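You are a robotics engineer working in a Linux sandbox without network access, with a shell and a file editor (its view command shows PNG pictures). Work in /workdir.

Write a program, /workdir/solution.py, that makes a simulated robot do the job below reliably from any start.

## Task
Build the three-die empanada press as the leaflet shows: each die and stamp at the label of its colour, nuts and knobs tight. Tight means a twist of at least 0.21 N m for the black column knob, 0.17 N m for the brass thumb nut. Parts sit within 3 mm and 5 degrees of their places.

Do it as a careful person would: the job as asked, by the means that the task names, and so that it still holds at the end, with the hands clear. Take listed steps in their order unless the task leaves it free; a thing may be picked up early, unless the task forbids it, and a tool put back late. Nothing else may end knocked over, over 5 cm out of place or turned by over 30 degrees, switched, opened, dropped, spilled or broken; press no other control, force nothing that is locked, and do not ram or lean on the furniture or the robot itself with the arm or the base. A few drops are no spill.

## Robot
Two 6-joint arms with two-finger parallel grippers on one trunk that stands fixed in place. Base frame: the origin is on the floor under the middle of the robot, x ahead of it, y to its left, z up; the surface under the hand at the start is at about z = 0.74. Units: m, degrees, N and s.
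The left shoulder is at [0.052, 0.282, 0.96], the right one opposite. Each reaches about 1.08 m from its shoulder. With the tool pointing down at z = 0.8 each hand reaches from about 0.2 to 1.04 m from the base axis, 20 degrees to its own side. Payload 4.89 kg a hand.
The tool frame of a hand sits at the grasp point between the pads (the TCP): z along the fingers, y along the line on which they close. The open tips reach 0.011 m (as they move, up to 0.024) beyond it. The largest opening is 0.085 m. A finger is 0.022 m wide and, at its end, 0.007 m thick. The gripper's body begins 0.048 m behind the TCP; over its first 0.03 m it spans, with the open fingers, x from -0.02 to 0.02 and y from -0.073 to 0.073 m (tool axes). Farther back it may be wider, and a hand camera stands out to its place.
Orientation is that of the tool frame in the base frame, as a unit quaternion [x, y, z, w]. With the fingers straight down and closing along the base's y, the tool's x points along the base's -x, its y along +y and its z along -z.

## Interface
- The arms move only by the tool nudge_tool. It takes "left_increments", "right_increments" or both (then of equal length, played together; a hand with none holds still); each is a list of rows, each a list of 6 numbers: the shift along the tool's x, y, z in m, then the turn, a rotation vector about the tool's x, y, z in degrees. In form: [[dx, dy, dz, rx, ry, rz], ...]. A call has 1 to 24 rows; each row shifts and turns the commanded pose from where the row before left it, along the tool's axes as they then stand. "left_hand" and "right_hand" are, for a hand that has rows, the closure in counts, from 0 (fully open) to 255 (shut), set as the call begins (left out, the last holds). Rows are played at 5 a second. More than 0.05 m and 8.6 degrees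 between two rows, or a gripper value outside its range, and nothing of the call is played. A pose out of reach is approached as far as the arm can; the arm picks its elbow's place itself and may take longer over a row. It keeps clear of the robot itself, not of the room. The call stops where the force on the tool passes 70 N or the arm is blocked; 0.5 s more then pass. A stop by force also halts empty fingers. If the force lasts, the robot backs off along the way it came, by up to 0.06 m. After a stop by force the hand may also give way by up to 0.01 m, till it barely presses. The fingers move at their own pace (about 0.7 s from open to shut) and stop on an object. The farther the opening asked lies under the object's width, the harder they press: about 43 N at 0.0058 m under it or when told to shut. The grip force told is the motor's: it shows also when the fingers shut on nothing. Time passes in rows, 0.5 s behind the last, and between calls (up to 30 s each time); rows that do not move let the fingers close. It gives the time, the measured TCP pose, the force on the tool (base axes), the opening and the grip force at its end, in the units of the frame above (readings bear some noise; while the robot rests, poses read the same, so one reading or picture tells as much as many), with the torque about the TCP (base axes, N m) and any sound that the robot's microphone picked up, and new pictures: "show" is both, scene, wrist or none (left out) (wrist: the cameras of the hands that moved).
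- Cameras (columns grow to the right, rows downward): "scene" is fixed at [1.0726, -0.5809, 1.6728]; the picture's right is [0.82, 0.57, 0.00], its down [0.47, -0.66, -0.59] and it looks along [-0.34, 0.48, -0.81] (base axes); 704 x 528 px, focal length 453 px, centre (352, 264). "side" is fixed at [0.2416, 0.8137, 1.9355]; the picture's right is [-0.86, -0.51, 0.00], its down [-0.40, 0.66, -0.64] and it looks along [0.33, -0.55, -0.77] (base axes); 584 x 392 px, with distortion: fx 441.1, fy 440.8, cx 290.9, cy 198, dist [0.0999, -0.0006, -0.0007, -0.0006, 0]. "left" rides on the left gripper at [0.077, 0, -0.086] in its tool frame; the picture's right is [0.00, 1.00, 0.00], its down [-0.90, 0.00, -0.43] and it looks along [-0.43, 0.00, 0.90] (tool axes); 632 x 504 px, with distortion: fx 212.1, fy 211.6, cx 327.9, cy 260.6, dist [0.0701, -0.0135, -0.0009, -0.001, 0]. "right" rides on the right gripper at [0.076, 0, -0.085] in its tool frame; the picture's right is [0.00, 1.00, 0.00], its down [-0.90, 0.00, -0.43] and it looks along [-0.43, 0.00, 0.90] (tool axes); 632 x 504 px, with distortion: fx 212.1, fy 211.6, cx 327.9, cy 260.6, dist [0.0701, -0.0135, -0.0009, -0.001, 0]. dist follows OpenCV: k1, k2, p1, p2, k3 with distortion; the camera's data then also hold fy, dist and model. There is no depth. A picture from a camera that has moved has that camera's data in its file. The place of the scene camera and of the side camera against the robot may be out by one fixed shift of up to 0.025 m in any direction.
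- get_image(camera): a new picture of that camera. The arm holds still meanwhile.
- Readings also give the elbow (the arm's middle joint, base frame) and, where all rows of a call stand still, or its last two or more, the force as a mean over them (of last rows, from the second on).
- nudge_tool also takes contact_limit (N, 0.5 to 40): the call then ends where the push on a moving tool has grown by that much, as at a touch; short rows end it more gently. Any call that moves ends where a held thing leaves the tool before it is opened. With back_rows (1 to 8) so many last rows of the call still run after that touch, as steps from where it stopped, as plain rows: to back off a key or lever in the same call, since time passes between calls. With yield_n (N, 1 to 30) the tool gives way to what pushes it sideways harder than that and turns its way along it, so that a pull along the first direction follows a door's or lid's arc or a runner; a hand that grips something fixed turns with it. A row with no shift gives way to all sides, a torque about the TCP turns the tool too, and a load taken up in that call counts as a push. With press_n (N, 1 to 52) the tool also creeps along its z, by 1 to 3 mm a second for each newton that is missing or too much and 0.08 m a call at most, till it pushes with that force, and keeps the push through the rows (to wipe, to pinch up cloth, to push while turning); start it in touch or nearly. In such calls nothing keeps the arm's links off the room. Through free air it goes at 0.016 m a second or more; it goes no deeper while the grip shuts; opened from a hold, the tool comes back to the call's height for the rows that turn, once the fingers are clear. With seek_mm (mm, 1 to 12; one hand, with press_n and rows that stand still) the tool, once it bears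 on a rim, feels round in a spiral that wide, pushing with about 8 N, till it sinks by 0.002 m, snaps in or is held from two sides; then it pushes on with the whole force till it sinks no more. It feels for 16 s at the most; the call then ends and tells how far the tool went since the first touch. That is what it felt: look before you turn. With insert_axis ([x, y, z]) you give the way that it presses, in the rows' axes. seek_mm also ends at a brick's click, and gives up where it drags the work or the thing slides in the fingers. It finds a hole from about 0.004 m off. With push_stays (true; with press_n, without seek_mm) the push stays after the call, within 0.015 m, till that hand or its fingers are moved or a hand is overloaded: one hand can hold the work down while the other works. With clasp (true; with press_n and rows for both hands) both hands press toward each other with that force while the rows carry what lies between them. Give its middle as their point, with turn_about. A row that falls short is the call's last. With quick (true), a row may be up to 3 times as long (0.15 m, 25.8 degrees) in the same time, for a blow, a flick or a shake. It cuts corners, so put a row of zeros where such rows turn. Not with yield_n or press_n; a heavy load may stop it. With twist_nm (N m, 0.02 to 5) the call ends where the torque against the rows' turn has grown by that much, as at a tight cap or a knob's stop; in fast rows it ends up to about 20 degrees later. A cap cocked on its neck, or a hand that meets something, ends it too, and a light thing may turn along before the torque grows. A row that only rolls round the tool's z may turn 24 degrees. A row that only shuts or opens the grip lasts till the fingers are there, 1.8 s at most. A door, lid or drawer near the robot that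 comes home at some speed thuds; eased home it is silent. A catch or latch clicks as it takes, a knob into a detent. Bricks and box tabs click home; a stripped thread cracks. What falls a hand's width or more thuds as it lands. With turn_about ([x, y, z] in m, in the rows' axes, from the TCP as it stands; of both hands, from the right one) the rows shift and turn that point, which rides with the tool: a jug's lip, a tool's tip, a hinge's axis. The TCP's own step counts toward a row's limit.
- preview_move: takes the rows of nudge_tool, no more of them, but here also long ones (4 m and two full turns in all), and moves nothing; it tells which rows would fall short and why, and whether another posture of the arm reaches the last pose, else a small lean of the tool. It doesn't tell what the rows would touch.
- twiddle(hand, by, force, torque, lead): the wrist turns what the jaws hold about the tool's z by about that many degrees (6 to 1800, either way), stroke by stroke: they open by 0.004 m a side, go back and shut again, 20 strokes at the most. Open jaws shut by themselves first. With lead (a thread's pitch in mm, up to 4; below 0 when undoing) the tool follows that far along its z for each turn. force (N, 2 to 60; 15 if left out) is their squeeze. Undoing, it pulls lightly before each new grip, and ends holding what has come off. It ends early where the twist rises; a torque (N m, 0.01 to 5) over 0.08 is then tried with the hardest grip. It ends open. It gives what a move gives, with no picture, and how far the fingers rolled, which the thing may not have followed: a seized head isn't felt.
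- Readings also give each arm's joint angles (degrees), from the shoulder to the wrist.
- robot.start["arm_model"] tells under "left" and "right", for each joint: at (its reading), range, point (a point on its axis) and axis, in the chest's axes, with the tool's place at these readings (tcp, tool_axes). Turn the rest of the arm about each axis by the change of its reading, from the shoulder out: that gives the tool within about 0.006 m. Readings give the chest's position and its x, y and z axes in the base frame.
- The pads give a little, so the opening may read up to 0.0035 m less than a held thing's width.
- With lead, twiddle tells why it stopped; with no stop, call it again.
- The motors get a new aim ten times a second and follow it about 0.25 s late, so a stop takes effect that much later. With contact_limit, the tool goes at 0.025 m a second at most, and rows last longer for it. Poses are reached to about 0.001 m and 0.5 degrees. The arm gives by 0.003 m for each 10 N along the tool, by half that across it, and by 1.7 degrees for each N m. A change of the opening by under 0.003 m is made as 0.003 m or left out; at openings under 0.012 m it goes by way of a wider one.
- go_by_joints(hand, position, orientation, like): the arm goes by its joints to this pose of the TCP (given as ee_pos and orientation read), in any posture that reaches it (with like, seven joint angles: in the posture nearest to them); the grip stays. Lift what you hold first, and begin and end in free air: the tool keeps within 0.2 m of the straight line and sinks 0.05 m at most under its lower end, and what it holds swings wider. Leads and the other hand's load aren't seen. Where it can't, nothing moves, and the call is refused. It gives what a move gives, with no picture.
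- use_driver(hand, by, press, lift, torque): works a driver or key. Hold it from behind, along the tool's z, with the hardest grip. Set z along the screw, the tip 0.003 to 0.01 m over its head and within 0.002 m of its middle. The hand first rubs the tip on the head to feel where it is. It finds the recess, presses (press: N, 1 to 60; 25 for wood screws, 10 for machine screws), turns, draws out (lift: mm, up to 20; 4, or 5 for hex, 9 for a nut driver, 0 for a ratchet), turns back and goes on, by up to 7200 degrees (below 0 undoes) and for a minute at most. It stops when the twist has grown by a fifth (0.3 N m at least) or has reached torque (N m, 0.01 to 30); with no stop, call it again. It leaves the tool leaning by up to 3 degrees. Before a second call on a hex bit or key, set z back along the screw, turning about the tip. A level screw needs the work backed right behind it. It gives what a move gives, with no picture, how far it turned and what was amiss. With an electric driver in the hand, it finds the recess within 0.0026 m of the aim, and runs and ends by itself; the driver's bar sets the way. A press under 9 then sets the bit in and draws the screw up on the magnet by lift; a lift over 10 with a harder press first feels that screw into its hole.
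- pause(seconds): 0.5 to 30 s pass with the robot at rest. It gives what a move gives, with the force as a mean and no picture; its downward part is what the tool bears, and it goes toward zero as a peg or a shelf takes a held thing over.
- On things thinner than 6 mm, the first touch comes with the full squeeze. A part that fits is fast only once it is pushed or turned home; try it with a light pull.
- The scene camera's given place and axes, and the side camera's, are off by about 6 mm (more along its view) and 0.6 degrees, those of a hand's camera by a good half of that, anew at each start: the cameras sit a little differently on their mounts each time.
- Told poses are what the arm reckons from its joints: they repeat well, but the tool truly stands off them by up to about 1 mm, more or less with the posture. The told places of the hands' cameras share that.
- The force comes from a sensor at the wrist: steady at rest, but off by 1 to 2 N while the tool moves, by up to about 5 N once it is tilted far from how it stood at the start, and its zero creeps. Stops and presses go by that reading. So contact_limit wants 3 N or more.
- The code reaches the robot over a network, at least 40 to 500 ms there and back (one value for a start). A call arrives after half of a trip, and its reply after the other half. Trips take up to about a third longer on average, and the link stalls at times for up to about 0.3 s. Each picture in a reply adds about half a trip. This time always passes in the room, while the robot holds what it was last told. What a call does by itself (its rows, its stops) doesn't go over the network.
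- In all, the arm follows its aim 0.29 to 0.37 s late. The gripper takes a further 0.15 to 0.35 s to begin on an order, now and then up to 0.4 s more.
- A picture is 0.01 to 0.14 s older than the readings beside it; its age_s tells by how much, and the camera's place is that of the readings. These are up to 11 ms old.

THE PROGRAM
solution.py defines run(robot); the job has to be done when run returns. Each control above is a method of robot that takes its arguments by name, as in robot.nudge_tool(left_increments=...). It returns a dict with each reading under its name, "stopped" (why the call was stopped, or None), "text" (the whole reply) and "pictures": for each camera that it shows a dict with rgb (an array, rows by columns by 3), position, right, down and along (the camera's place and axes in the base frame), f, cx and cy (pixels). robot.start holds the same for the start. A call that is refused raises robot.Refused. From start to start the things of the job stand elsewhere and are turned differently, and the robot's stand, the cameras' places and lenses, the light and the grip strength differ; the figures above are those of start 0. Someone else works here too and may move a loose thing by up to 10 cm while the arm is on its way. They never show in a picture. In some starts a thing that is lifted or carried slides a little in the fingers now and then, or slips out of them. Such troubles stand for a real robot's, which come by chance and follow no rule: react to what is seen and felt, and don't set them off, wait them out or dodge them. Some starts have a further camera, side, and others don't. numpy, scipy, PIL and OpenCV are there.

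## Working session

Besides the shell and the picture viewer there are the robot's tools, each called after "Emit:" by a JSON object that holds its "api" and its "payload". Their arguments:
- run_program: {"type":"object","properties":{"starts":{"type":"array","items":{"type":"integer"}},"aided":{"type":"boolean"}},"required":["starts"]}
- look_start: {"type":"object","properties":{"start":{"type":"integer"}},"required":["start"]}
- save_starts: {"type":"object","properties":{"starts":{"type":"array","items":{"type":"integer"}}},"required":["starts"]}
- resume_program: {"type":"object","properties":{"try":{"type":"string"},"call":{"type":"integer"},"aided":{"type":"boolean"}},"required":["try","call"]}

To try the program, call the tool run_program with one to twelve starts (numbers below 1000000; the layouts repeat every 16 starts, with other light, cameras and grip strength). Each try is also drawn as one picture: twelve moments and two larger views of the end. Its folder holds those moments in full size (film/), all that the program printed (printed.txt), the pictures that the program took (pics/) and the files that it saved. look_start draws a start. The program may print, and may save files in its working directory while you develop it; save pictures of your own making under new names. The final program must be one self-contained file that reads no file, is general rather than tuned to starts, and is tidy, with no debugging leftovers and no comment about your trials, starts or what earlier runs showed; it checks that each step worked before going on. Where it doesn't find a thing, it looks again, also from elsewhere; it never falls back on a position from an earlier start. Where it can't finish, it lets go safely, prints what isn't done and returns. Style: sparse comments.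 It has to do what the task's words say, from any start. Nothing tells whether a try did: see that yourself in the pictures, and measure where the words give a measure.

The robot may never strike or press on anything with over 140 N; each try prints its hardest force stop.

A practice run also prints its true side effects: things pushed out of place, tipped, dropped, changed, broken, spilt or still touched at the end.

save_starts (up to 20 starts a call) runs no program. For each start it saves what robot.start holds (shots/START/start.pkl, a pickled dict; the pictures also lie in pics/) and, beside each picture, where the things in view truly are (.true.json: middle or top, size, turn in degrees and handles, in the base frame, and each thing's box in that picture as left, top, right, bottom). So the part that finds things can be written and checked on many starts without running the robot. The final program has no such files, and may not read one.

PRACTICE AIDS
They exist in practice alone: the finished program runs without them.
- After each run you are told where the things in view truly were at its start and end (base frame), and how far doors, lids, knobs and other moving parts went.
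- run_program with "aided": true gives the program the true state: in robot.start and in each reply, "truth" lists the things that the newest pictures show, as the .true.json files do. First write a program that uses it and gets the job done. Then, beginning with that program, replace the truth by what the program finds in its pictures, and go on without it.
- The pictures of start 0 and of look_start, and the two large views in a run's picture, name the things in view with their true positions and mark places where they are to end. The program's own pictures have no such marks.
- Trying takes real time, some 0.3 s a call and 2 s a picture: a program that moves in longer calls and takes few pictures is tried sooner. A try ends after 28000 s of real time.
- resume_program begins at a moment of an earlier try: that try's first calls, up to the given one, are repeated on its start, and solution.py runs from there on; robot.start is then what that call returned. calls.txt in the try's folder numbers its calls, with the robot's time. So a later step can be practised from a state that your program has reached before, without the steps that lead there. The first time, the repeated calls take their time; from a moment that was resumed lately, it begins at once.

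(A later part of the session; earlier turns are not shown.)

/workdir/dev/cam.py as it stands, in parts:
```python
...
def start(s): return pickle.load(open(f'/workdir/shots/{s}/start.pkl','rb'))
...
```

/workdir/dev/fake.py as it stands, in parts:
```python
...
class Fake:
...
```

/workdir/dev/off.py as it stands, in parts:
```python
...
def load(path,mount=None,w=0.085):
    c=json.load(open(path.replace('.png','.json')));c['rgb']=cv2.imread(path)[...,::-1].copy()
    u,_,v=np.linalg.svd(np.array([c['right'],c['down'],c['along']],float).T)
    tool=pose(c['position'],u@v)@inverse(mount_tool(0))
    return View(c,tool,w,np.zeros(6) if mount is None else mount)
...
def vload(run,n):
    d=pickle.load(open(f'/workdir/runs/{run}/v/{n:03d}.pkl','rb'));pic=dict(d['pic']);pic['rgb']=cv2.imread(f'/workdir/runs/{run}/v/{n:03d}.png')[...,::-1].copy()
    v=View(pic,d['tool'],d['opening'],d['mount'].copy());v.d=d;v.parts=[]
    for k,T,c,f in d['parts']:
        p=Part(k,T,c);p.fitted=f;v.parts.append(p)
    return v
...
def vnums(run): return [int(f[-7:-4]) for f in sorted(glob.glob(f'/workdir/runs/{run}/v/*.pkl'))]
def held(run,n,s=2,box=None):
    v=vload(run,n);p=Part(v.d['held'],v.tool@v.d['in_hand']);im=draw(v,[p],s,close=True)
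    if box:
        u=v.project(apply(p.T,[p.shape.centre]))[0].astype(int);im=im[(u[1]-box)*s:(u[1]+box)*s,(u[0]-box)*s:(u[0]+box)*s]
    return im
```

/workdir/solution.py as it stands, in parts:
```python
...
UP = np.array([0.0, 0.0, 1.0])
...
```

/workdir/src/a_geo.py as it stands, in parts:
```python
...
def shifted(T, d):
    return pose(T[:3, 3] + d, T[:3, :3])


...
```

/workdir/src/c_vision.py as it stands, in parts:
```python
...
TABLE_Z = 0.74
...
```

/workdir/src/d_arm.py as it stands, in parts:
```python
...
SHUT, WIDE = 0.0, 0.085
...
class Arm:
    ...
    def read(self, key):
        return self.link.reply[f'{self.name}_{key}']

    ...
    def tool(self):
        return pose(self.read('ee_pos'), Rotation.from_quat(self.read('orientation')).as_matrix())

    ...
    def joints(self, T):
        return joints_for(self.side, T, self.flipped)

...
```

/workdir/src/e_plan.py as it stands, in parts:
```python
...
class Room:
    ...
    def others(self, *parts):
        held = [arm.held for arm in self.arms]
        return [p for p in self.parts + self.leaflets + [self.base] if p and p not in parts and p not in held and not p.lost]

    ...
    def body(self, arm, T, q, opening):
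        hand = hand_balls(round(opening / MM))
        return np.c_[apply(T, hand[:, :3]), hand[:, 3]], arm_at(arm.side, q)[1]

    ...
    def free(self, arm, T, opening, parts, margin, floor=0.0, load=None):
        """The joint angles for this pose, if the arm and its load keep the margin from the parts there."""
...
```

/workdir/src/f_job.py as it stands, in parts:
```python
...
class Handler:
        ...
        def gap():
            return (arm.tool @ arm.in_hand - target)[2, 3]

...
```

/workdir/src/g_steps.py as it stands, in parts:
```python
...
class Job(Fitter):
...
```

```bash
cd /workdir; cat src/f_more.py src/g_steps.py
```

```text
# ---------------------------------------------------------------- turning knobs and nuts

class Strokes:
    """One hand that turns a knob or a nut clockwise, lets go, and goes back for the next stroke."""

    def __init__(self, part, T, grips, travel, pitch):
        self.part, self.T, self.travel, self.run_down = part, T, travel, 360 * travel / pitch
        self.arm, self.grip, self.span = grips[0].arm, grips[0], 8.0 * (len(grips) - 1)
        self.marks = np.linspace(0, self.span, math.ceil(self.span / 20) + 1)
        self.zero = np.zeros(len(self.marks))

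    def at(self, angle, further=0.0):
        sunk = self.travel * min(1.0, (self.part.turned + further) / self.run_down)
        return shifted(spun(self.T @ self.grip.G, -angle, self.T[:3, 3]), -UP * sunk)

    def angle(self):
        return self.span / 2 - wrap(yaw_of(self.arm.tool @ inverse(self.at(0))) + self.span / 2)

    def twist(self):
        arm = self.arm
        moment = arm.read('moment') + np.cross(arm.tool[:3, 3] - self.T[:3, 3], arm.read('wrist_force'))
        return moment[2] - np.interp(self.angle(), self.marks, self.zero)

    def take_zero(self):
        """The sensor's zero shifts with the posture, so it is read along the stroke with the fingers open."""
        readings = []
        for angle in self.marks[::-1]:
            self.arm.move([self.at(angle)], rest=1)
            readings.insert(0, self.twist())
        self.zero = np.array(readings)

    def go_back(self):
        angle = self.angle()
        self.part.turned += angle
        self.arm.move([self.at(a) for a in np.r_[np.arange(angle, 0, -16)[1:], 0]], opening=self.grip.opening,
                      quick=True, rest=1)
        self.arm.trim()
        self.zero += 0.5 * self.twist()

    def turn(self, needed):
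        """One stroke. Returns whether it met resistance."""
        rise = (self.zero - np.minimum.accumulate(self.zero)).max()
        stopped = self.arm.play([self.at(a, a) for a in np.arange(8, self.span + 1, 8)], opening=SHUT,
                                twist_nm=0.85 * needed + rise)
        self.note('turn', self.part.turned, self.angle(), self.twist(), self.arm.opening / MM, bool(stopped))
        if abs(self.arm.opening - self.grip.width) > 5 * MM:
            raise Failed(f'the {self.part} is not between the fingers')
        return bool(stopped) or self.twist() > 0.8 * needed

    def tighten(self, needed):
        """Turns in small steps, reading the twist at rest. Returns whether it rose well above the needed one."""
        twists = []
        for angle in np.arange(3, min(self.span, 70), 3):
            self.arm.play([self.at(angle)], opening=None if twists else SHUT, rest=1)
            twists.append(self.twist())
            if min(twists[-2:]) > 1.7 * needed and len(twists) > 1 or len(twists) > 6 and max(twists) < 0.6 * needed:
                break
        self.note('creep', self.part.turned, np.round(twists, 2), self.arm.opening / MM)
        return np.sort(twists)[-2] > 1.3 * needed

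    def run(self, needed):
        """Goes on until the part is tight, or has had far more turns than its thread needs."""
        limit = max(self.part.turned, self.run_down) + 900
        while self.part.turned < limit:
            resisted = self.turn(needed)
            self.go_back()
            if self.part.turned > self.run_down * (0.7 if resisted else 1.05):
                if self.tighten(needed):
                    return True
                self.go_back()
        return False


class Fitter(Handler):
    """Also turns knobs and nuts, and passes the bar from hand to hand."""

    def screw(self, part, seat, travel, pitch, needed):
        """Runs a knob or a nut down its thread and tightens it."""
        grips = self.room.stroke(part, shifted(seat.T, -UP * travel))
        arm = grips[0].arm
        T = arm.frames[seat.support] @ seat.local
        strokes = Strokes(part, T, grips, travel, pitch)
        strokes.note = self.note
        self.go(arm, shifted(strokes.at(strokes.span), UP * 0.03), strokes.grip.opening)
        arm.feel(arm.trimmed(strokes.at(strokes.span)), 6)
        strokes.take_zero()
        self.note('stroke', arm.name, strokes.span, strokes.grip.G[2, 2], np.round(strokes.zero, 2))
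        try:
            tight = strokes.run(needed)
        finally:
            view = arm.move([shifted(arm.aim, UP * 0.04)], opening=strokes.grip.opening, look=True)
        if not tight:
            raise Failed(f'the {part} did not come tight')
        part.T, T = shifted(seat.T, -UP * travel), shifted(T, -UP * travel)
        self.confirm(arm, part, T, view)
        if self.touch(arm, apply(T, [UP * part.shape.height]), 7 * MM) > 2.5 * MM:
            raise Failed(f'the {part} has not gone all the way down')

    # ------------------------------------------------------------ from hand to hand

    def level_grip(self, arm, seat):
        """A level grip on the faces of the bar, for a press too far away to reach from above."""
        options = []
        for swing in (0, 12, -12, 24, -24):
            G = pose([0, 8 * MM, 5 * MM], tool_axes(90 + swing, 90, -90 * arm.side))
            G = G @ pose(-UP * tip_reach(10 * MM))
            q = [joints_for(arm.side, shifted(seat.T @ G, UP * z), True) for z in (0.01, 0.06)]
            if all(j is not None and j[3] > 20 for j in q):
                options.append((abs(swing) / 24 + abs(q[0][5] + 90) / 30, G))
        return min(options, key=lambda o: o[0], default=None)

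    def hand_over(self, part, seat):
        """Has one hand pick the bar up by its end and give it to the other one, whose wrist is turned over."""
        room = self.room
        takers = [(arm, self.level_grip(arm, seat)) for arm in self.arms]
        takers = sorted((t for t in takers if t[1]), key=lambda t: t[1][0] + t[0].side * part.T[1, 3] / 0.1)
        if not takers:
            raise Failed(f'no hand reaches the place of the {part}')
        taker, (_, G) = takers[0]
        giver = self.partner(taker)
        meeting = Seat(room, part.kind, 'base', (0, 0, 0), 0, 0, period=180,
                       grips=[((-60 * giver.side, 0), 1.5, 24, (90 - 90 * giver.side,))])
        meeting.arms = [giver]
        meeting.T = pose([min(0.8, room.base.T[0, 3] - 0.17), 0, room.table + 0.125], room.base.T[:3, :3])
        _, T = self.take(part, meeting)
        for _ in range(2):
            self.check_hold(giver, self.go(giver, T @ inverse(giver.in_hand), look=True))
        giver.move([giver.trimmed(T @ inverse(giver.in_hand))])
        between_arms = taker.frames['base'] @ inverse(giver.frames['base'])
        goal = between_arms @ meeting.T @ G
        taker.change_wrist(self.level_rest(taker), True)
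        room.block_with(giver)
        self.go(taker, goal @ pose(-0.06 * UP), 0.035, alone=False)
        room.blocker = None
        if taker.feel(taker.trimmed(goal), 5, 5 * MM):
            raise Failed(f'the fingers met the {part} in passing it over')
        taker.move([], opening=SHUT)
        self.note('taken', taker.opening / MM, taker.force, giver.force)
        if not 6 * MM < taker.opening < 12.5 * MM:
            raise Failed(f'the fingers missed the {part}')
        giver.held = None
        taker.held, taker.held_width, taker.in_hand = part, taker.opening, inverse(G)
        view = giver.move([shifted(giver.aim, UP * 0.06)], opening=0.05, look=True)
        T = inverse(between_arms) @ taker.tool @ taker.in_hand
        seen, share, count = fit(part.shape, T, [view], leeway((3, 3, 1), (0, 0, 3)), reaches=(6, 3, 1.5, 1.5))
        self.note('passed', (seen - T)[:3, 3] / MM, wrap(yaw_of(seen) - yaw_of(T)), share, count)
        if share > 0.45:
            taker.in_hand = inverse(taker.tool) @ between_arms @ shifted(seen, UP * (T - seen)[2, 3])
        room.block_with(taker)
        self.park(giver)
        room.blocker = None
        return taker

    def level_rest(self, arm):
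        return pose([0.7, 0.42 * arm.side, 1.04], tool_axes(0, 90, -90 * arm.side))

    def right_wrist(self, arm):
        """Turns a wrist back that has been turned over."""
        if arm.flipped:
            self.go(arm, self.level_rest(arm), alone=False)
            arm.change_wrist(pose([0.62, 0.45 * arm.side, 1.05], tool_axes(0, 20, 0)), False)

# ---------------------------------------------------------------- the job

class Job(Fitter):
    def seat(self, kind, support, x, y, z, **more):
        return Seat(self.room, kind, support, (x, y * MM, z * MM), **more)

    def choose(self, kind, colour=None):
        loose = [p for p in self.room.parts if p.kind == kind and not p.fitted and colour in (None, p.colour)]
        if not loose:
            raise Failed(f'no loose {kind} is in sight')
        return max(loose, key=lambda p: (p.lost, p.T[1, 3]))

    def place(self, seat, colour=None, tamp=None):
        part = self.choose(seat.kind, colour)
        arm, planned = self.take(part, seat)
        target = self.insert(arm, seat, planned)
        view = self.let_go(arm, look=True)
        part.T, part.fitted = planned, True
        if tamp and all(self.touch(arm, apply(target, np.array([tamp]) * MM), force=f) > 2.5 * MM for f in (6, 12)):
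            part.fitted, part.T = False, shifted(planned, UP * seat.release)
            raise Failed(f'the {part} has not gone all the way down')
        self.confirm(arm, part, target, view)
        return part

    def die(self, k):
        if k == 1:
            seat = self.seat('die', 'base', STATIONS[k], 0, 18, entry=7, sure=8, release=6.5, period=360,
                             grips=SHALLOW_DIE_GRIP)
            self.place(seat, self.flavours[k], tamp=(0, -17, 20))
        else:
            self.place(self.seat('die', 'base', STATIONS[k], 0, 18, entry=7, sure=3.5, period=360), self.flavours[k])

    def pad(self, k):
        seat = self.seat('pad', 'base', STATIONS[k], 2.8, 27, entry=11, sure=9, release=6.5, period=360)
        self.place(seat, tamp=(0, 2, 12))

    def spring(self, k):
        self.place(self.seat('spring', 'base', COLUMNS[k], 0, 18, entry=85, sure=10))

    def platen(self):
        self.place(self.seat('platen', 'base', 0, 0, PLATEN_Z / MM, entry=35, sure=8, slack=5, period=360))

    def collar(self, k):
        self.place(self.seat('collar', 'base', COLUMNS[k], 0, 83.5, entry=19.5, sure=10))

    def fasten(self, seat, travel, pitch, needed):
        started = [p for p in self.room.parts if p.kind == seat.kind and p.fitted and apart(p.T, seat.T) < 5 * MM]
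        self.screw(started[0] if started else self.place(seat), seat, travel * MM, pitch * MM, needed)

    def knob(self, k):
        self.fasten(self.seat('knob', 'base', COLUMNS[k], 0, 99.5, entry=4, sure=2.4), 7, 1.25, 0.21)

    def find_platen(self):
        base = self.room.base.T
        for arm in sorted(self.arms, key=lambda a: a.parked):
            views = [self.look_from(arm, apply(base, [x * arm.side, -0.03, 0.165]), yaw_of(base) + 90, 45, 180)
                     for x in (-0.06, 0.02)]
            self.locate_platen(arm, [view for view in views if view], 1.5)

    def stamp(self, k):
        self.place(self.seat('stamp', 'platen', STATIONS[k], 0, 60, entry=22, sure=8, period=90), self.flavours[k])

    def bar(self):
        part = self.choose('bar')
        seat = self.seat('bar', 'platen', 0, 0, 94, entry=21, sure=8, period=180)
        if self.room.finals(part, seat) and not CFG.get('handover'):
            self.place(seat)
            return
        seat = self.seat('bar', 'platen', 0, 0, 94, entry=21, sure=17, release=13.5)
        arm = self.hand_over(part, seat)
        self.insert(arm, seat, seat.T)
        arm.held = None
        arm.move([arm.aim @ pose(-0.004 * k * UP) for k in range(1, 11)], opening=15 * MM)
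        part.T, part.fitted = seat.T, True
        self.right_wrist(arm)
        self.touch(arm, apply(arm.frames['platen'] @ seat.local, [[0, 0, 10 * MM]]), 12 * MM)

    def nut(self, k):
        self.fasten(self.seat('nut', 'platen', STUDS[k], 0, 111, entry=4, sure=2.4), 7, 1.0, 0.17)

    def steps(self):
        return ([('look the table over', self.survey, ())]
                + [(f'die {k + 1}', self.die, (k,)) for k in (0, 2, 1)]
                + [(f'pad {k + 1}', self.pad, (k,)) for k in range(3)]
                + [(f'spring {k + 1}', self.spring, (k,)) for k in range(2)]
                + [('platen', self.platen, ())]
                + [(f'collar {k + 1}', self.collar, (k,)) for k in range(2)]
                + [(f'knob {k + 1}', self.knob, (k,)) for k in range(2)]
                + [('look at the platen', self.find_platen, ())]
                + [(f'stamp {k + 1}', self.stamp, (k,)) for k in range(3)]
                + [('bar', self.bar, ())]
                + [(f'nut {k + 1}', self.nut, (k,)) for k in range(2)])

    def recover(self):
        """Gets the hands empty and clear after a step has gone wrong."""
        self.room.blocker = None
        for arm in self.arms:
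            with contextlib.suppress(Failed):
                if arm.held:
                    self.put_aside(arm)
            with contextlib.suppress(Failed):
                self.right_wrist(arm)

    def attempt(self, name, step, arguments):
        for _ in range(5):
            try:
                step(*arguments)
                return True
            except Failed as trouble:
                print(f'{name}: {trouble}')
                self.note('TROUBLE', name, trouble)
                self.recover()
        return False

    def build(self, first=0):
        steps = self.steps()[first:]
        while steps and self.attempt(*steps[0]):
            self.done(steps.pop(0)[0])
        for arm in self.arms:
            with contextlib.suppress(Failed):
                self.park(arm)
        print('not done: ' + ', '.join(step[0] for step in steps) if steps else 'the press is built')

    def done(self, name):
        pass


def run(robot):
    Job(robot).build()
```

```bash
cd /workdir; ls runs | tail -40; grep -h TROUBLE runs/023_*/log.txt | cut -c1-150 | head -60; cat dev/s_drops.py; cat dev/t_id.py; cat dev/samp.py; cat dev/off.py
```

```text
014_start0
014_start13
014_start14
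014_start2
015_start0
015_start13
015_start14
015_start2
016_start13
017_start13
018_start13
019_start13
020_start14
021_start14
022_start13
023_start17
023_start19
023_start20
023_start21
023_start22
023_start23
023_start24
023_start25
023_start26
023_start27
023_start28
023_start31
024_start0
025_start0
025_start1
025_start13
025_start14
025_start19
025_start2
025_start22
025_start23
025_start24
025_start31
025_start4
025_start9
39 152 TROUBLE die 3 the green die slipped out of the left hand
176 592 TROUBLE collar 2 the collar slipped out of the right hand
207 703 TROUBLE knob 2 the knob has slid too far in the fingers
216 733 TROUBLE knob 2 the knob has slid too far in the fingers
225 763 TROUBLE knob 2 the knob has slid too far in the fingers
233 790 TROUBLE knob 2 the knob has slid too far in the fingers
242 818 TROUBLE knob 2 the knob slipped out of the right hand
131 438 TROUBLE platen the platen does not sit in the fingers as it should
178 592 TROUBLE knob 1 the knob is not in its place
192 653 TROUBLE knob 1 the knob is not in sight
207 719 TROUBLE knob 1 the knob is not in sight
222 785 TROUBLE knob 1 the knob is not in sight
237 849 TROUBLE knob 1 the knob is not in sight
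71 214 TROUBLE pad 1 the left arm was stopped: stopped in row 22 (left hand): the held thing left the tool; the commanded pose is now the measured one
86 279 TROUBLE pad 1 the pad has slid too far in the fingers
118 408 TROUBLE pad 1 the pad did not go in
139 504 TROUBLE pad 1 the pad did not go in
161 608 TROUBLE pad 1 the pad did not go in
12 37 TROUBLE look the table over the finger tips felt nothing
30 99 TROUBLE look the table over the finger tips cannot get to the spot
52 170 TROUBLE look the table over the finger tips felt nothing
74 244 TROUBLE look the table over the finger tips felt nothing
96 318 TROUBLE look the table over the finger tips felt nothing
126 361 TROUBLE platen the platen does not sit in the fingers as it should
141 426 TROUBLE platen the platen does not sit in the fingers as it should
155 486 TROUBLE platen the platen does not sit in the fingers as it should
167 534 TROUBLE platen the platen does not sit in the fingers as it should
179 582 TROUBLE platen the platen does not sit in the fingers as it should
8 24 TROUBLE look the table over the finger tips cannot get to the spot
181 533 TROUBLE knob 1 the knob has slid too far in the fingers
191 564 TROUBLE knob 1 the knob has slid too far in the fingers
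203 605 TROUBLE knob 1 the knob has slid too far in the fingers
225 673 TROUBLE knob 2 the knob has slid too far in the fingers
159 524 TROUBLE collar 2 the collar slipped out of the right hand
175 573 TROUBLE knob 1 the knob has slid too far in the fingers
177 585 TROUBLE knob 1 no free way for the right arm
177 585 TROUBLE knob 1 no free way for the right arm
177 585 TROUBLE knob 1 no free way for the right arm
177 585 TROUBLE knob 1 no free way for the right arm
110 321 TROUBLE spring 2 the spring has slid too far in the fingers
165 489 TROUBLE knob 1 the knob has slid too far in the fingers
130 403 TROUBLE spring 2 the spring slipped out of the right hand
145 480 TROUBLE spring 2 no way to take the spring
145 480 TROUBLE spring 2 no way to take the spring
145 480 TROUBLE spring 2 no way to take the spring
145 480 TROUBLE spring 2 no way to take the spring
8 24 TROUBLE look the table over the finger tips cannot get to the spot
16 51 TROUBLE look the table over the finger tips cannot get to the spot
24 77 TROUBLE look the table over the finger tips cannot get to the spot
32 104 TROUBLE look the table over the finger tips cannot get to the spot
40 130 TROUBLE look the table over the finger tips cannot get to the spot
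import random
job.survey();job.index=1;dump(job,'s')
room=job.room
seed=int(abs(room.base.T[0,3]*1e7))%100000;rng=np.random.default_rng(seed)
kinds=['spring','stamp','knob','nut','stamp',str(rng.choice(['pad','collar'])),str(rng.choice(['knob','nut'])),str(rng.choice(['die','bar','platen','collar','pad']))]
used=[];samples=[]
for kind in kinds:
  try:
    c=[p for p in room.parts if p.kind==kind and p not in used]
    if not c: continue
    part=c[rng.integers(len(c))];used.append(part)
    takes=list(itertools.islice(room.rated(grips_of(job.arms,GRIPS[kind]),part.T,part,4*MM),8))
    if not takes: continue
    grip=takes[rng.integers(len(takes))][1];arm=grip.arm
    view=job.go(arm,job.viewpoint(part,grip),WIDE,look=True)
    if not job.still_there(part,[view]) and part.lost: continue
    job.grasp(part,grip)
    mode=rng.choice(['near','any','base'],p=[.4,.3,.3]);tip=rng.choice([0,1],p=[.35,.65])
    for k in range(200):
        xy={'near':part.T[:2,3]+rng.normal(0,0.02,2),'any':room.spots[rng.integers(len(room.spots))],'base':apply(room.base.T,[rng.uniform(-.17,.17),rng.uniform(-.07,.03),0])[:2]}[mode if k<150 else 'near']
        T=pose([*xy,room.table+rng.uniform(0.04,0.11)],part.T[:3,:3])@inverse(arm.in_hand)
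        a=rng.uniform(-85,85)*tip*(0.1 if kind=='platen' else 1)
        T=T@pose(R=ry(a))
        if T[2,2]<-0.45 and room.free(arm,T,WIDE,room.others(),0.016,0.022,room.load(part,arm.in_hand)) is not None and room.way(arm,arm.aim,T,arm.opening,part,arm.in_hand): break
    else: T=shifted(arm.aim,UP*0.05)
    try:
        job.go(arm,T)
        arm.held=None;part.T=arm.tool@arm.in_hand;part.lost=True
        arm.move([],opening=WIDE)
    except Dropped: job.note('real slip')
    dropT=part.T.copy();job.link.call('pause',seconds=2)
    centre=part.T[:2,3];sides=sorted(job.arms,key=lambda a:-a.side*centre[1])
    x,y=min(max(centre[0]-0.16,0.55),0.82),centre[1];first=[];tr=[];fv=[]
    for dy in (0,0.13,-0.13):
        v=job.look_from(sides[0],[x,y+dy,0.96],10*sides[0].side,25,180)
        if v: fv.append(v);first.append(N[0]);tr+=job.link.reply['truth'] if isinstance(job.link.reply['truth'],list) else job.link.reply['truth']['things']
    mine=[t for t in tr if t['name'].split()[-1]==kind and (not part.colour or part.colour in t['name']) and not any(o.kind==kind and np.linalg.norm(apply(o.T,o.shape.centre)[:2]-t['centre'][:2])<0.008 for o in room.others(part))]
    tc=traces(part,fv,room.others(),with_z(room.bench,room.table),centre-0.25,centre+0.25,3);job.note('traces',*[(m,p/MM) for m,p in tc])
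    if not mine and tc and kind in('nut','knob'): mine=[dict(centre=list(tc[0][1]),size=None,yaw=0,tilt=None)]
    if not mine:
        job.note('SAMPLE',part,mode,'gone');samples.append(dict(kind=kind,colour=part.colour,drop=dropT,first=first,close=[],truth=None,index=room.parts.index(part)));room.parts.remove(part);continue
    t=min(mine[::-1],key=lambda t:np.linalg.norm(np.array(t['centre'][:2])-centre))
    n0=N[0];job.look_around(np.array(t['centre'])+rng.normal(0,0.003,3),part.shape.radius/2 if part.shape.radius>0.06 else 0)
    close=[int(f[2:5]) for f in sorted(glob.glob('v/*.pkl')) if int(f[2:5])>n0]
    job.note('SAMPLE',part,mode,round(a),'moved %.0f'%(np.linalg.norm(np.array(t['centre'][:2])-centre)/MM),t['centre'],t['size'],t['yaw'],t['tilt'],len(close))
    samples.append(dict(kind=kind,colour=part.colour,drop=dropT,first=first,close=close,truth=t,index=room.parts.index(part)))
    part.T=pose(np.array(t['centre'])-part.shape.centre,rz(t['yaw']));part.lost=False
  except Failed as e:
    job.note('TROUBLE',kind,e);job.recover()
  pickle.dump(samples,open('samples.pkl','wb'))
exec(open('samp.py').read())
S=samples();out={};np.random.seed(0)
ks=[k for k,s in enumerate(S) if s['close'] and s['kind']!='platen' and (len(sys.argv)<3 or s['kind'] in sys.argv[2:])]
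for k in ks[int(sys.argv[1])::2]:
    s=S[k];t=s['truth']
    t0=time.time();se,first,close=setup(s);c=s['drop'][:2,3]
    sp=se.spots(first,c-0.25,c+0.25,3);tc=np.array(t['centre'])
    r=se.identify(close,tc+np.random.normal(0,0.003,3));out[k]=r
    m,sh,ov,su,T=r[0];alt=[x for x in r if x[-1][:3,2]@T[:3,2]<0.85 and x[-1][:3,2]@T[:3,2]>(-0.85 if s['kind'] in REVERSIBLE else -2)]
    err=np.round((apply(T,se.shape.centre)-tc)/MM).astype(int)
    ok=t['tilt'] is not None and np.abs(err).max()<=2 and abs(tilt_of(T)-(t['tilt'] if s['kind'] not in REVERSIBLE else min(t['tilt'],180-t['tilt'])))<5 and sp and np.linalg.norm(sp[0][1]-tc)<0.02+se.shape.radius and (not alt or m-alt[0][0]>0.15)
    if ok: print('ok',s['kind'],k,'%.2f'%m);continue
    print('%2d %-6s spots %-18s tilt %4s/%3.0f err %s m %.2f sh %.2f ov %s sunk %.0f'%(k,s['kind'],' '.join('%.2f:%d'%(m,np.linalg.norm(p-tc)/MM) for m,p in sp[:2]),t['tilt'],tilt_of(T),err,m,sh,ov.round(2),su/MM),'| %.0f %.2f'%(tilt_of(alt[0][-1]),alt[0][0]) if alt else '','%.0fs'%(time.time()-t0),flush=True)
pickle.dump(out,open('/tmp/id%s.pkl'%sys.argv[1],'wb'))
exec(open('off.py').read())
def samples(pat='025'):
    out=[]
    for f in sorted(glob.glob(f'/workdir/runs/{pat}_*/samples.pkl')):
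        run=f.split('/')[-2]
        for s in pickle.load(open(f,'rb')): s['run']=run;out.append(s)
    return out
def crop(v,c,r=45,s=2):
    u=v.project(np.array([c]))[0].astype(int);im=np.pad(v.rgb,((r,r),(r,r),(0,0)));u=np.clip(u,0,[631,503])
    return cv2.resize(im[u[1]:u[1]+2*r,u[0]:u[0]+2*r],None,fx=s,fy=s,interpolation=cv2.INTER_CUBIC)
def setup(s):
    st=state(s['run'],0);first=[vload(s['run'],n) for n in s['first']];close=[vload(s['run'],n) for n in s['close']]
    part=Part(s['kind'],s['drop'],s['colour']);se=Search(part,fakeroom(st,first[0].parts))
    return se,first,close

def fakeroom(st,parts):
    import types
    return types.SimpleNamespace(others=lambda *p:parts,bench=st['bench'],table=st['table'],flavours=st['flav'],base=Part('base',st['base']))
import glob,json,pickle,sys,time,re
for f in sorted(glob.glob('/workdir/src/[a-c]_*.py')): exec(compile(open(f).read(),f,'exec'))
def mount_tool(arm):
    A=np.array([[0,1,0],[-0.903,0,-0.43],[-0.43,0,0.903]]).T;u,_,v=np.linalg.svd(A)
    return pose([0.0765,0,-0.0855],u@v)
def load(path,mount=None,w=0.085):
    c=json.load(open(path.replace('.png','.json')));c['rgb']=cv2.imread(path)[...,::-1].copy()
    u,_,v=np.linalg.svd(np.array([c['right'],c['down'],c['along']],float).T)
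    tool=pose(c['position'],u@v)@inverse(mount_tool(0))
    return View(c,tool,w,np.zeros(6) if mount is None else mount)
def truth(s):
    T={}
    for f in glob.glob(f'/workdir/shots/{s%16}/pics/*.true.json'):
        for t in json.load(open(f))['things']: T[(t['name'],tuple(t['centre']))]=t
    out=[]
    for t in T.values():
        n=t['name'].split();k={'platen':'platen'}.get(n[-1],n[-1])
        out.append(Part(k,pose([t['centre'][0],t['centre'][1],0.74],rz(t['yaw'])),n[0] if k in('die','stamp') else None))
    return out
def draw(v,parts,scale=2,close=False,im=None,col=(255,0,255)):
    if im is None: im=cv2.resize(v.rgb,None,fx=scale,fy=scale,interpolation=cv2.INTER_CUBIC)
    for p in parts:
        P,_=p.shape.edges_seen(apply(inverse(p.T),v.camera[:3,3]));P=apply(p.T,P)
        if not len(P): continue
        ok=v.shows(P,[o for o in parts if o is not p],close)
        for u in (v.project(P)[ok]+0.5)*scale-0.5: cv2.circle(im,tuple(int(round(x)) for x in u),1 if scale>2 else 0,col,-1)
    return im
def save(im,f='/tmp/m.png'): cv2.imwrite(f,im[...,::-1])
def grid(ims,cols):
    h=max(i.shape[0] for i in ims);w=max(i.shape[1] for i in ims);W=np.zeros((h*((len(ims)+cols-1)//cols),w*cols,3),np.uint8)
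    for k,i in enumerate(ims): W[(k//cols)*h:(k//cols)*h+i.shape[0],(k%cols)*w:(k%cols)*w+i.shape[1]]=i
    return W
def vload(run,n):
    d=pickle.load(open(f'/workdir/runs/{run}/v/{n:03d}.pkl','rb'));pic=dict(d['pic']);pic['rgb']=cv2.imread(f'/workdir/runs/{run}/v/{n:03d}.png')[...,::-1].copy()
    v=View(pic,d['tool'],d['opening'],d['mount'].copy());v.d=d;v.parts=[]
    for k,T,c,f in d['parts']:
        p=Part(k,T,c);p.fitted=f;v.parts.append(p)
    return v
def state(run,n=None):
    f=sorted(glob.glob(f'/workdir/runs/{run}/state_*.pkl'))
    return pickle.load(open(f[0] if n is None else f[n],'rb'))
def vnums(run): return [int(f[-7:-4]) for f in sorted(glob.glob(f'/workdir/runs/{run}/v/*.pkl'))]
def held(run,n,s=2,box=None):
    v=vload(run,n);p=Part(v.d['held'],v.tool@v.d['in_hand']);im=draw(v,[p],s,close=True)
    if box:
        u=v.project(apply(p.T,[p.shape.centre]))[0].astype(int);im=im[(u[1]-box)*s:(u[1]+box)*s,(u[0]-box)*s:(u[0]+box)*s]
    return im
```

```bash
cd /workdir; cat dev/dry.py dev/fake.py dev/ed.py; tail -20 runs/025_start14/log.txt; ls runs/025_start14
```

```text
exec(open('fake.py').read())
exec(open('off.py').read().split("def mount_tool")[0].split('\n')[0]);src=open('off.py').read();exec(src[src.index('def truth('):src.index('def draw(')])
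B=pickle.load(open('bases.pkl','rb'))
LF=pickle.load(open('leaflets.pkl','rb'))
class Dry(Job):
    def survey(self):
        r=self.room;r.base=Part('base',pose([*B[S%16],0.74],rz(-90)));r.base.fitted=True;r.parts=truth(S);self.flavours=FLAVOURS
        rng=np.random.default_rng(S)
        if S>=16:
            for p in r.parts:
                if p.kind!='platen' and p.kind!='bar': p.T=p.T@pose(R=rz(rng.uniform(0,360)))
        r.mark_bench(np.float32(rectangle(0.7,1.2,*B[S%16])),Part('leaflet',r.base.T@LF.get(S%16,(pose([0,0.1,0]),))[0]@SIDEWAYS,fitted=True))
        for k in('nut','nut','knob'):
            while 1:
                p=Part(k,pose([rng.uniform(B[S%16][0]-0.3,0.95),rng.uniform(-0.45,-0.05),0.74]))
                if not any(clash(p,o,0.03) for o in r.others()): break
            r.parts.append(p)
        r.mark_bench(np.float32(rectangle(0.7,1.2,*B[S%16])),Part('leaflet',r.base.T@LF.get(S%16,(pose([0,0.1,0]),))[0]@SIDEWAYS,fitted=True))
        for a in self.arms: a.frames['base']=r.base.T
    def note(self,*w):
        if w[0]=='plan': self.log.append('%s:%s%d/%d%s'%(w[1].kind[:2],w[2][0][0],w[2][3],w[2][4]//180,'' if isinstance(w[4],str) else '*'))
    def still_there(self,*a,**k): return True
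    def neighbours_stayed(self,*a): return True
    def locate_platen(self,arm,*a): arm.frames['platen']=arm.frames['base']
    def read_shank(self,part):
        arm=self.arms[int(part.T[1,3]<0)]
        for h in(-35,5):
            if not self.look_from(arm,part.T[:3,3]+0.075*UP,h*arm.side,35,0): self.log.append('NOLOOK')
        part.squared=True
    def screw(self,part,seat,travel,*a):
        g=self.room.stroke(part,shifted(part.T,-UP*travel));self.log.append('[%s%d/%d]'%(g[0].arm.name[0],np.degrees(np.arccos(-g[0].G[2,2])),8*len(g)-8))
        self.go(g[0].arm,shifted(part.T@g[0].G,UP*0.03),g[0].opening);part.T=shifted(part.T,-UP*travel)
    def hand_over(self,part,seat):
        self.log.append('HAND');return Job.hand_over(self,part,seat)
    def check_hold(self,*a): return True
    def sits(self,*a): return True
    def grasp(self,part,grip): self.link.robot.width=grip.width;Job.grasp(self,part,grip);self.link.robot.width=0.01
    def done(self,n): pass
Arm.view=lambda s:True
CFG={}
fit=lambda sh,T,*a,**k:(T,1,1)
def feel(self,goal,limit=5,step=0.003,**o):
    self.play(between(self.aim,goal,step,2));return self.held is None and self.opening>0 and False
Arm.feel=feel
_t=Handler.touch
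def touch(self,arm,point,doubt=0.003,force=4):
    self.link.robot.width=0
    try: _t(self,arm,point,doubt,force)
    except Failed as e:
        if 'nothing' not in str(e): raise
    return 0
Handler.touch=touch
if __name__=='__main__':
  for S in map(int,sys.argv[1:]):
    f=Fake(pickle.load(open(f'/workdir/shots/{S%16}/start.pkl','rb')));j=Dry(f);j.log=[];t0=time.time()
    try: j.build()
    except Failed as e: j.log.append('FAIL '+str(e))
    print(S,'%.0fs rows %d calls %d'%(time.time()-t0,f.rows,f.calls),' '.join(j.log[next((i for i,l in enumerate(j.log) if l[:2]=='kn'),0):] if len(sys.argv)>3 else j.log),flush=True)
# kinematic dry run of the planner on the true layouts
import glob,json,pickle,sys,time
for f in sorted(glob.glob('/workdir/src/[a-z]_*.py')): exec(compile(open(f).read(),f,'exec'))
class Fake:
    Refused=RuntimeError
    def __init__(s,st): s.start=dict(st);s.r=dict(st);s.rows=0;s.calls=0
    def nudge_tool(s,**k):
        r=s.r=dict(s.r);r['stopped']=None;s.calls+=1
        for n,sg in (('left',1),('right',-1)):
            if n+'_increments' in k:
                T=s.__dict__.get(n,pose(r[n+'_ee_pos'],Rotation.from_quat(r[n+'_orientation']).as_matrix()));s.rows+=len(k[n+'_increments'])
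                for row in k[n+'_increments']:
                    lim=3 if k.get('quick') else 1
                    assert np.linalg.norm(row[:3])<0.05*lim and np.linalg.norm(row[3:])<8.6*lim,row
                    T=T@pose(row[:3],from_rotvec(np.radians(row[3:])));q=joints_for(sg,T,s.__dict__.get(n+'f',False))
                    if q is None: print('  IK!',n,T[:3,3].round(3))
                    else:
                        if abs(q[6]-r[n+'_joint angles'][6])>40: print('  JUMP',n,q,r[n+'_joint angles'])
                        r[n+'_joint angles']=q
                s.__dict__[n]=T;r[n+'_ee_pos']=T[:3,3];r[n+'_orientation']=Rotation.from_matrix(T[:3,:3]).as_quat()
                if n+'_hand' in k: r[n+'_grip_width']=s.width if k[n+'_hand']==255 else 0.085*(1-k[n+'_hand']/255)
        return r
    def go_by_joints(s,hand,position,orientation,like):
        r=s.r=dict(s.r);s.__dict__[hand]=pose(position,Rotation.from_quat(orientation).as_matrix());s.__dict__[hand+'f']=like[5]<0
        r[hand+'_ee_pos']=position;r[hand+'_orientation']=orientation;r[hand+'_joint angles']=like;return r
def sub(p,a,b):
    p='/workdir/src/'+p+'.py' if '/' not in p else p
    s=open(p).read();assert s.count(a)==1,(p,s.count(a),a);open(p,'w').write(s.replace(a,b))
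def cut(p,a,z,b):
    p='/workdir/src/'+p+'.py' if '/' not in p else p
    s=open(p).read();assert s.count(a)==1,(p,s.count(a),a);i=s.index(a);j=s.index(z,i+1) if z else len(s);open(p,'w').write(s[:i]+b+s[j:])
cent call last):
  File "solution.py", line 1973, in run
    if CFG.get('script'): exec(open('/workdir/dev/'+CFG['script']).read(),dict(globals(),job=job,robot=robot))
                          ~~~~^^^^^^^^^^^^^^^^^^^^^^^^^^^^^^^^^^^^^^^^^^^^^^^^^^^^^^^^^^^^^^^^^^^^^^^^^^^^^^^^
  File "<string>", line 2, in <module>
  File "solution.py", line 1322, in survey
    felt = shifted(rough, UP * self.touch(arm, spots, 6 * MM))
                               ~~~~~~~~~~^^^^^^^^^^^^^^^^^^^^
  File "solution.py", line 1617, in touch
    self.go(arm, shifted(goal, UP * (doubt + 8 * MM)), SHUT)
    ~~~~~~~^^^^^^^^^^^^^^^^^^^^^^^^^^^^^^^^^^^^^^^^^^^^^^^^^
  File "solution.py", line 1230, in go
    path = self.route(arm, goal, max(arm.opening, opening or 0))
  File "solution.py", line 1255, in route
    raise Failed(f'no free way for the {arm.name} arm')
<run_path>.Failed: no free way for the left arm
calls.txt
film
film.png
log.txt
pics
printed.txt
solution.py
v
```

```bash
cd /workdir; head -12 runs/025_start14/log.txt; tail -3 runs/025_start14/calls.txt | cut -c1-300; ls runs/025_start14/v; cat > dev/t3.py <<'E'
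exec(open('fake.py').read())
src=open('off.py').read();exec(src[src.index('def vload('):src.index('def held(')])
CFG={}
run='025_start14';v=vload(run,vnums(run)[-1])
f=Fake(pickle.load(open('/workdir/shots/14/start.pkl','rb')));j=Job(f);r=j.room
arm=j.arms[0];arm.aim=v.tool
r.table=TABLE_Z+0.055
r.leaflets=[p for p in v.parts if p.kind=='leaflet'];r.base=[p for p in v.parts if p.kind=='base'][0]
print(r.base.T[:3,3],v.tool[:3,3],arm.joints(v.tool))
q=arm.joints(v.tool)
hand,links=r.body(arm,v.tool,q,WIDE)
for p in r.others(): print(p.kind,r.gap(hand,[p]),r.gap(links,[p]))
print((hand[:,2]-hand[:,3]).min()-r.table,(links[:,2]-links[:,3]).min()-r.table)
for dz in np.arange(0,0.2,0.02): print(round(dz,2),arm.joints(shifted(v.tool,UP*dz)) is not None, r.free(arm,shifted(v.tool,UP*dz),WIDE,r.others(),0.014,0.02) is not None)
E
cd dev; python3 t3.py
```

```text
cent call last):
  File "solution.py", line 1973, in run
    if CFG.get('script'): exec(open('/workdir/dev/'+CFG['script']).read(),dict(globals(),job=job,robot=robot))
                          ~~~~^^^^^^^^^^^^^^^^^^^^^^^^^^^^^^^^^^^^^^^^^^^^^^^^^^^^^^^^^^^^^^^^^^^^^^^^^^^^^^^^
  File "<string>", line 2, in <module>
  File "solution.py", line 1322, in survey
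    felt = shifted(rough, UP * self.touch(arm, spots, 6 * MM))
                               ~~~~~~~~~~^^^^^^^^^^^^^^^^^^^^
  File "solution.py", line 1617, in touch
    self.go(arm, shifted(goal, UP * (doubt + 8 * MM)), SHUT)
    ~~~~~~~^^^^^^^^^^^^^^^^^^^^^^^^^^^^^^^^^^^^^^^^^^^^^^^^^
  File "solution.py", line 1230, in go
6 19.4 s nudge_tool
7 22.6 s nudge_tool
8 25.2 s nudge_tool
001.pkl
001.png
002.pkl
002.png
003.pkl
003.png
004.pkl
004.png
005.pkl
005.png
006.pkl
006.png
007.pkl
007.png
008.pkl
008.png
[1.027 0.076 0.74 ] [0.9064 0.0372 0.8446] NoneTraceback (most recent call last):
  File "/workdir/dev/t3.py", line 11, in <module>
    hand,links=r.body(arm,v.tool,q,WIDE)
               ~~~~~~^^^^^^^^^^^^^^^^^^^
  File "/workdir/src/e_plan.py", line 87, in body
    return np.c_[apply(T, hand[:, :3]), hand[:, 3]], arm_at(arm.side, q)[1]
                                                     ~~~~~~^^^^^^^^^^^^^
  File "/workdir/src/a_geo.py", line 142, in arm_at
    A = rz(-side * q[0])
                   ~^^^
TypeError: 'NoneType' object is not subscriptable
```

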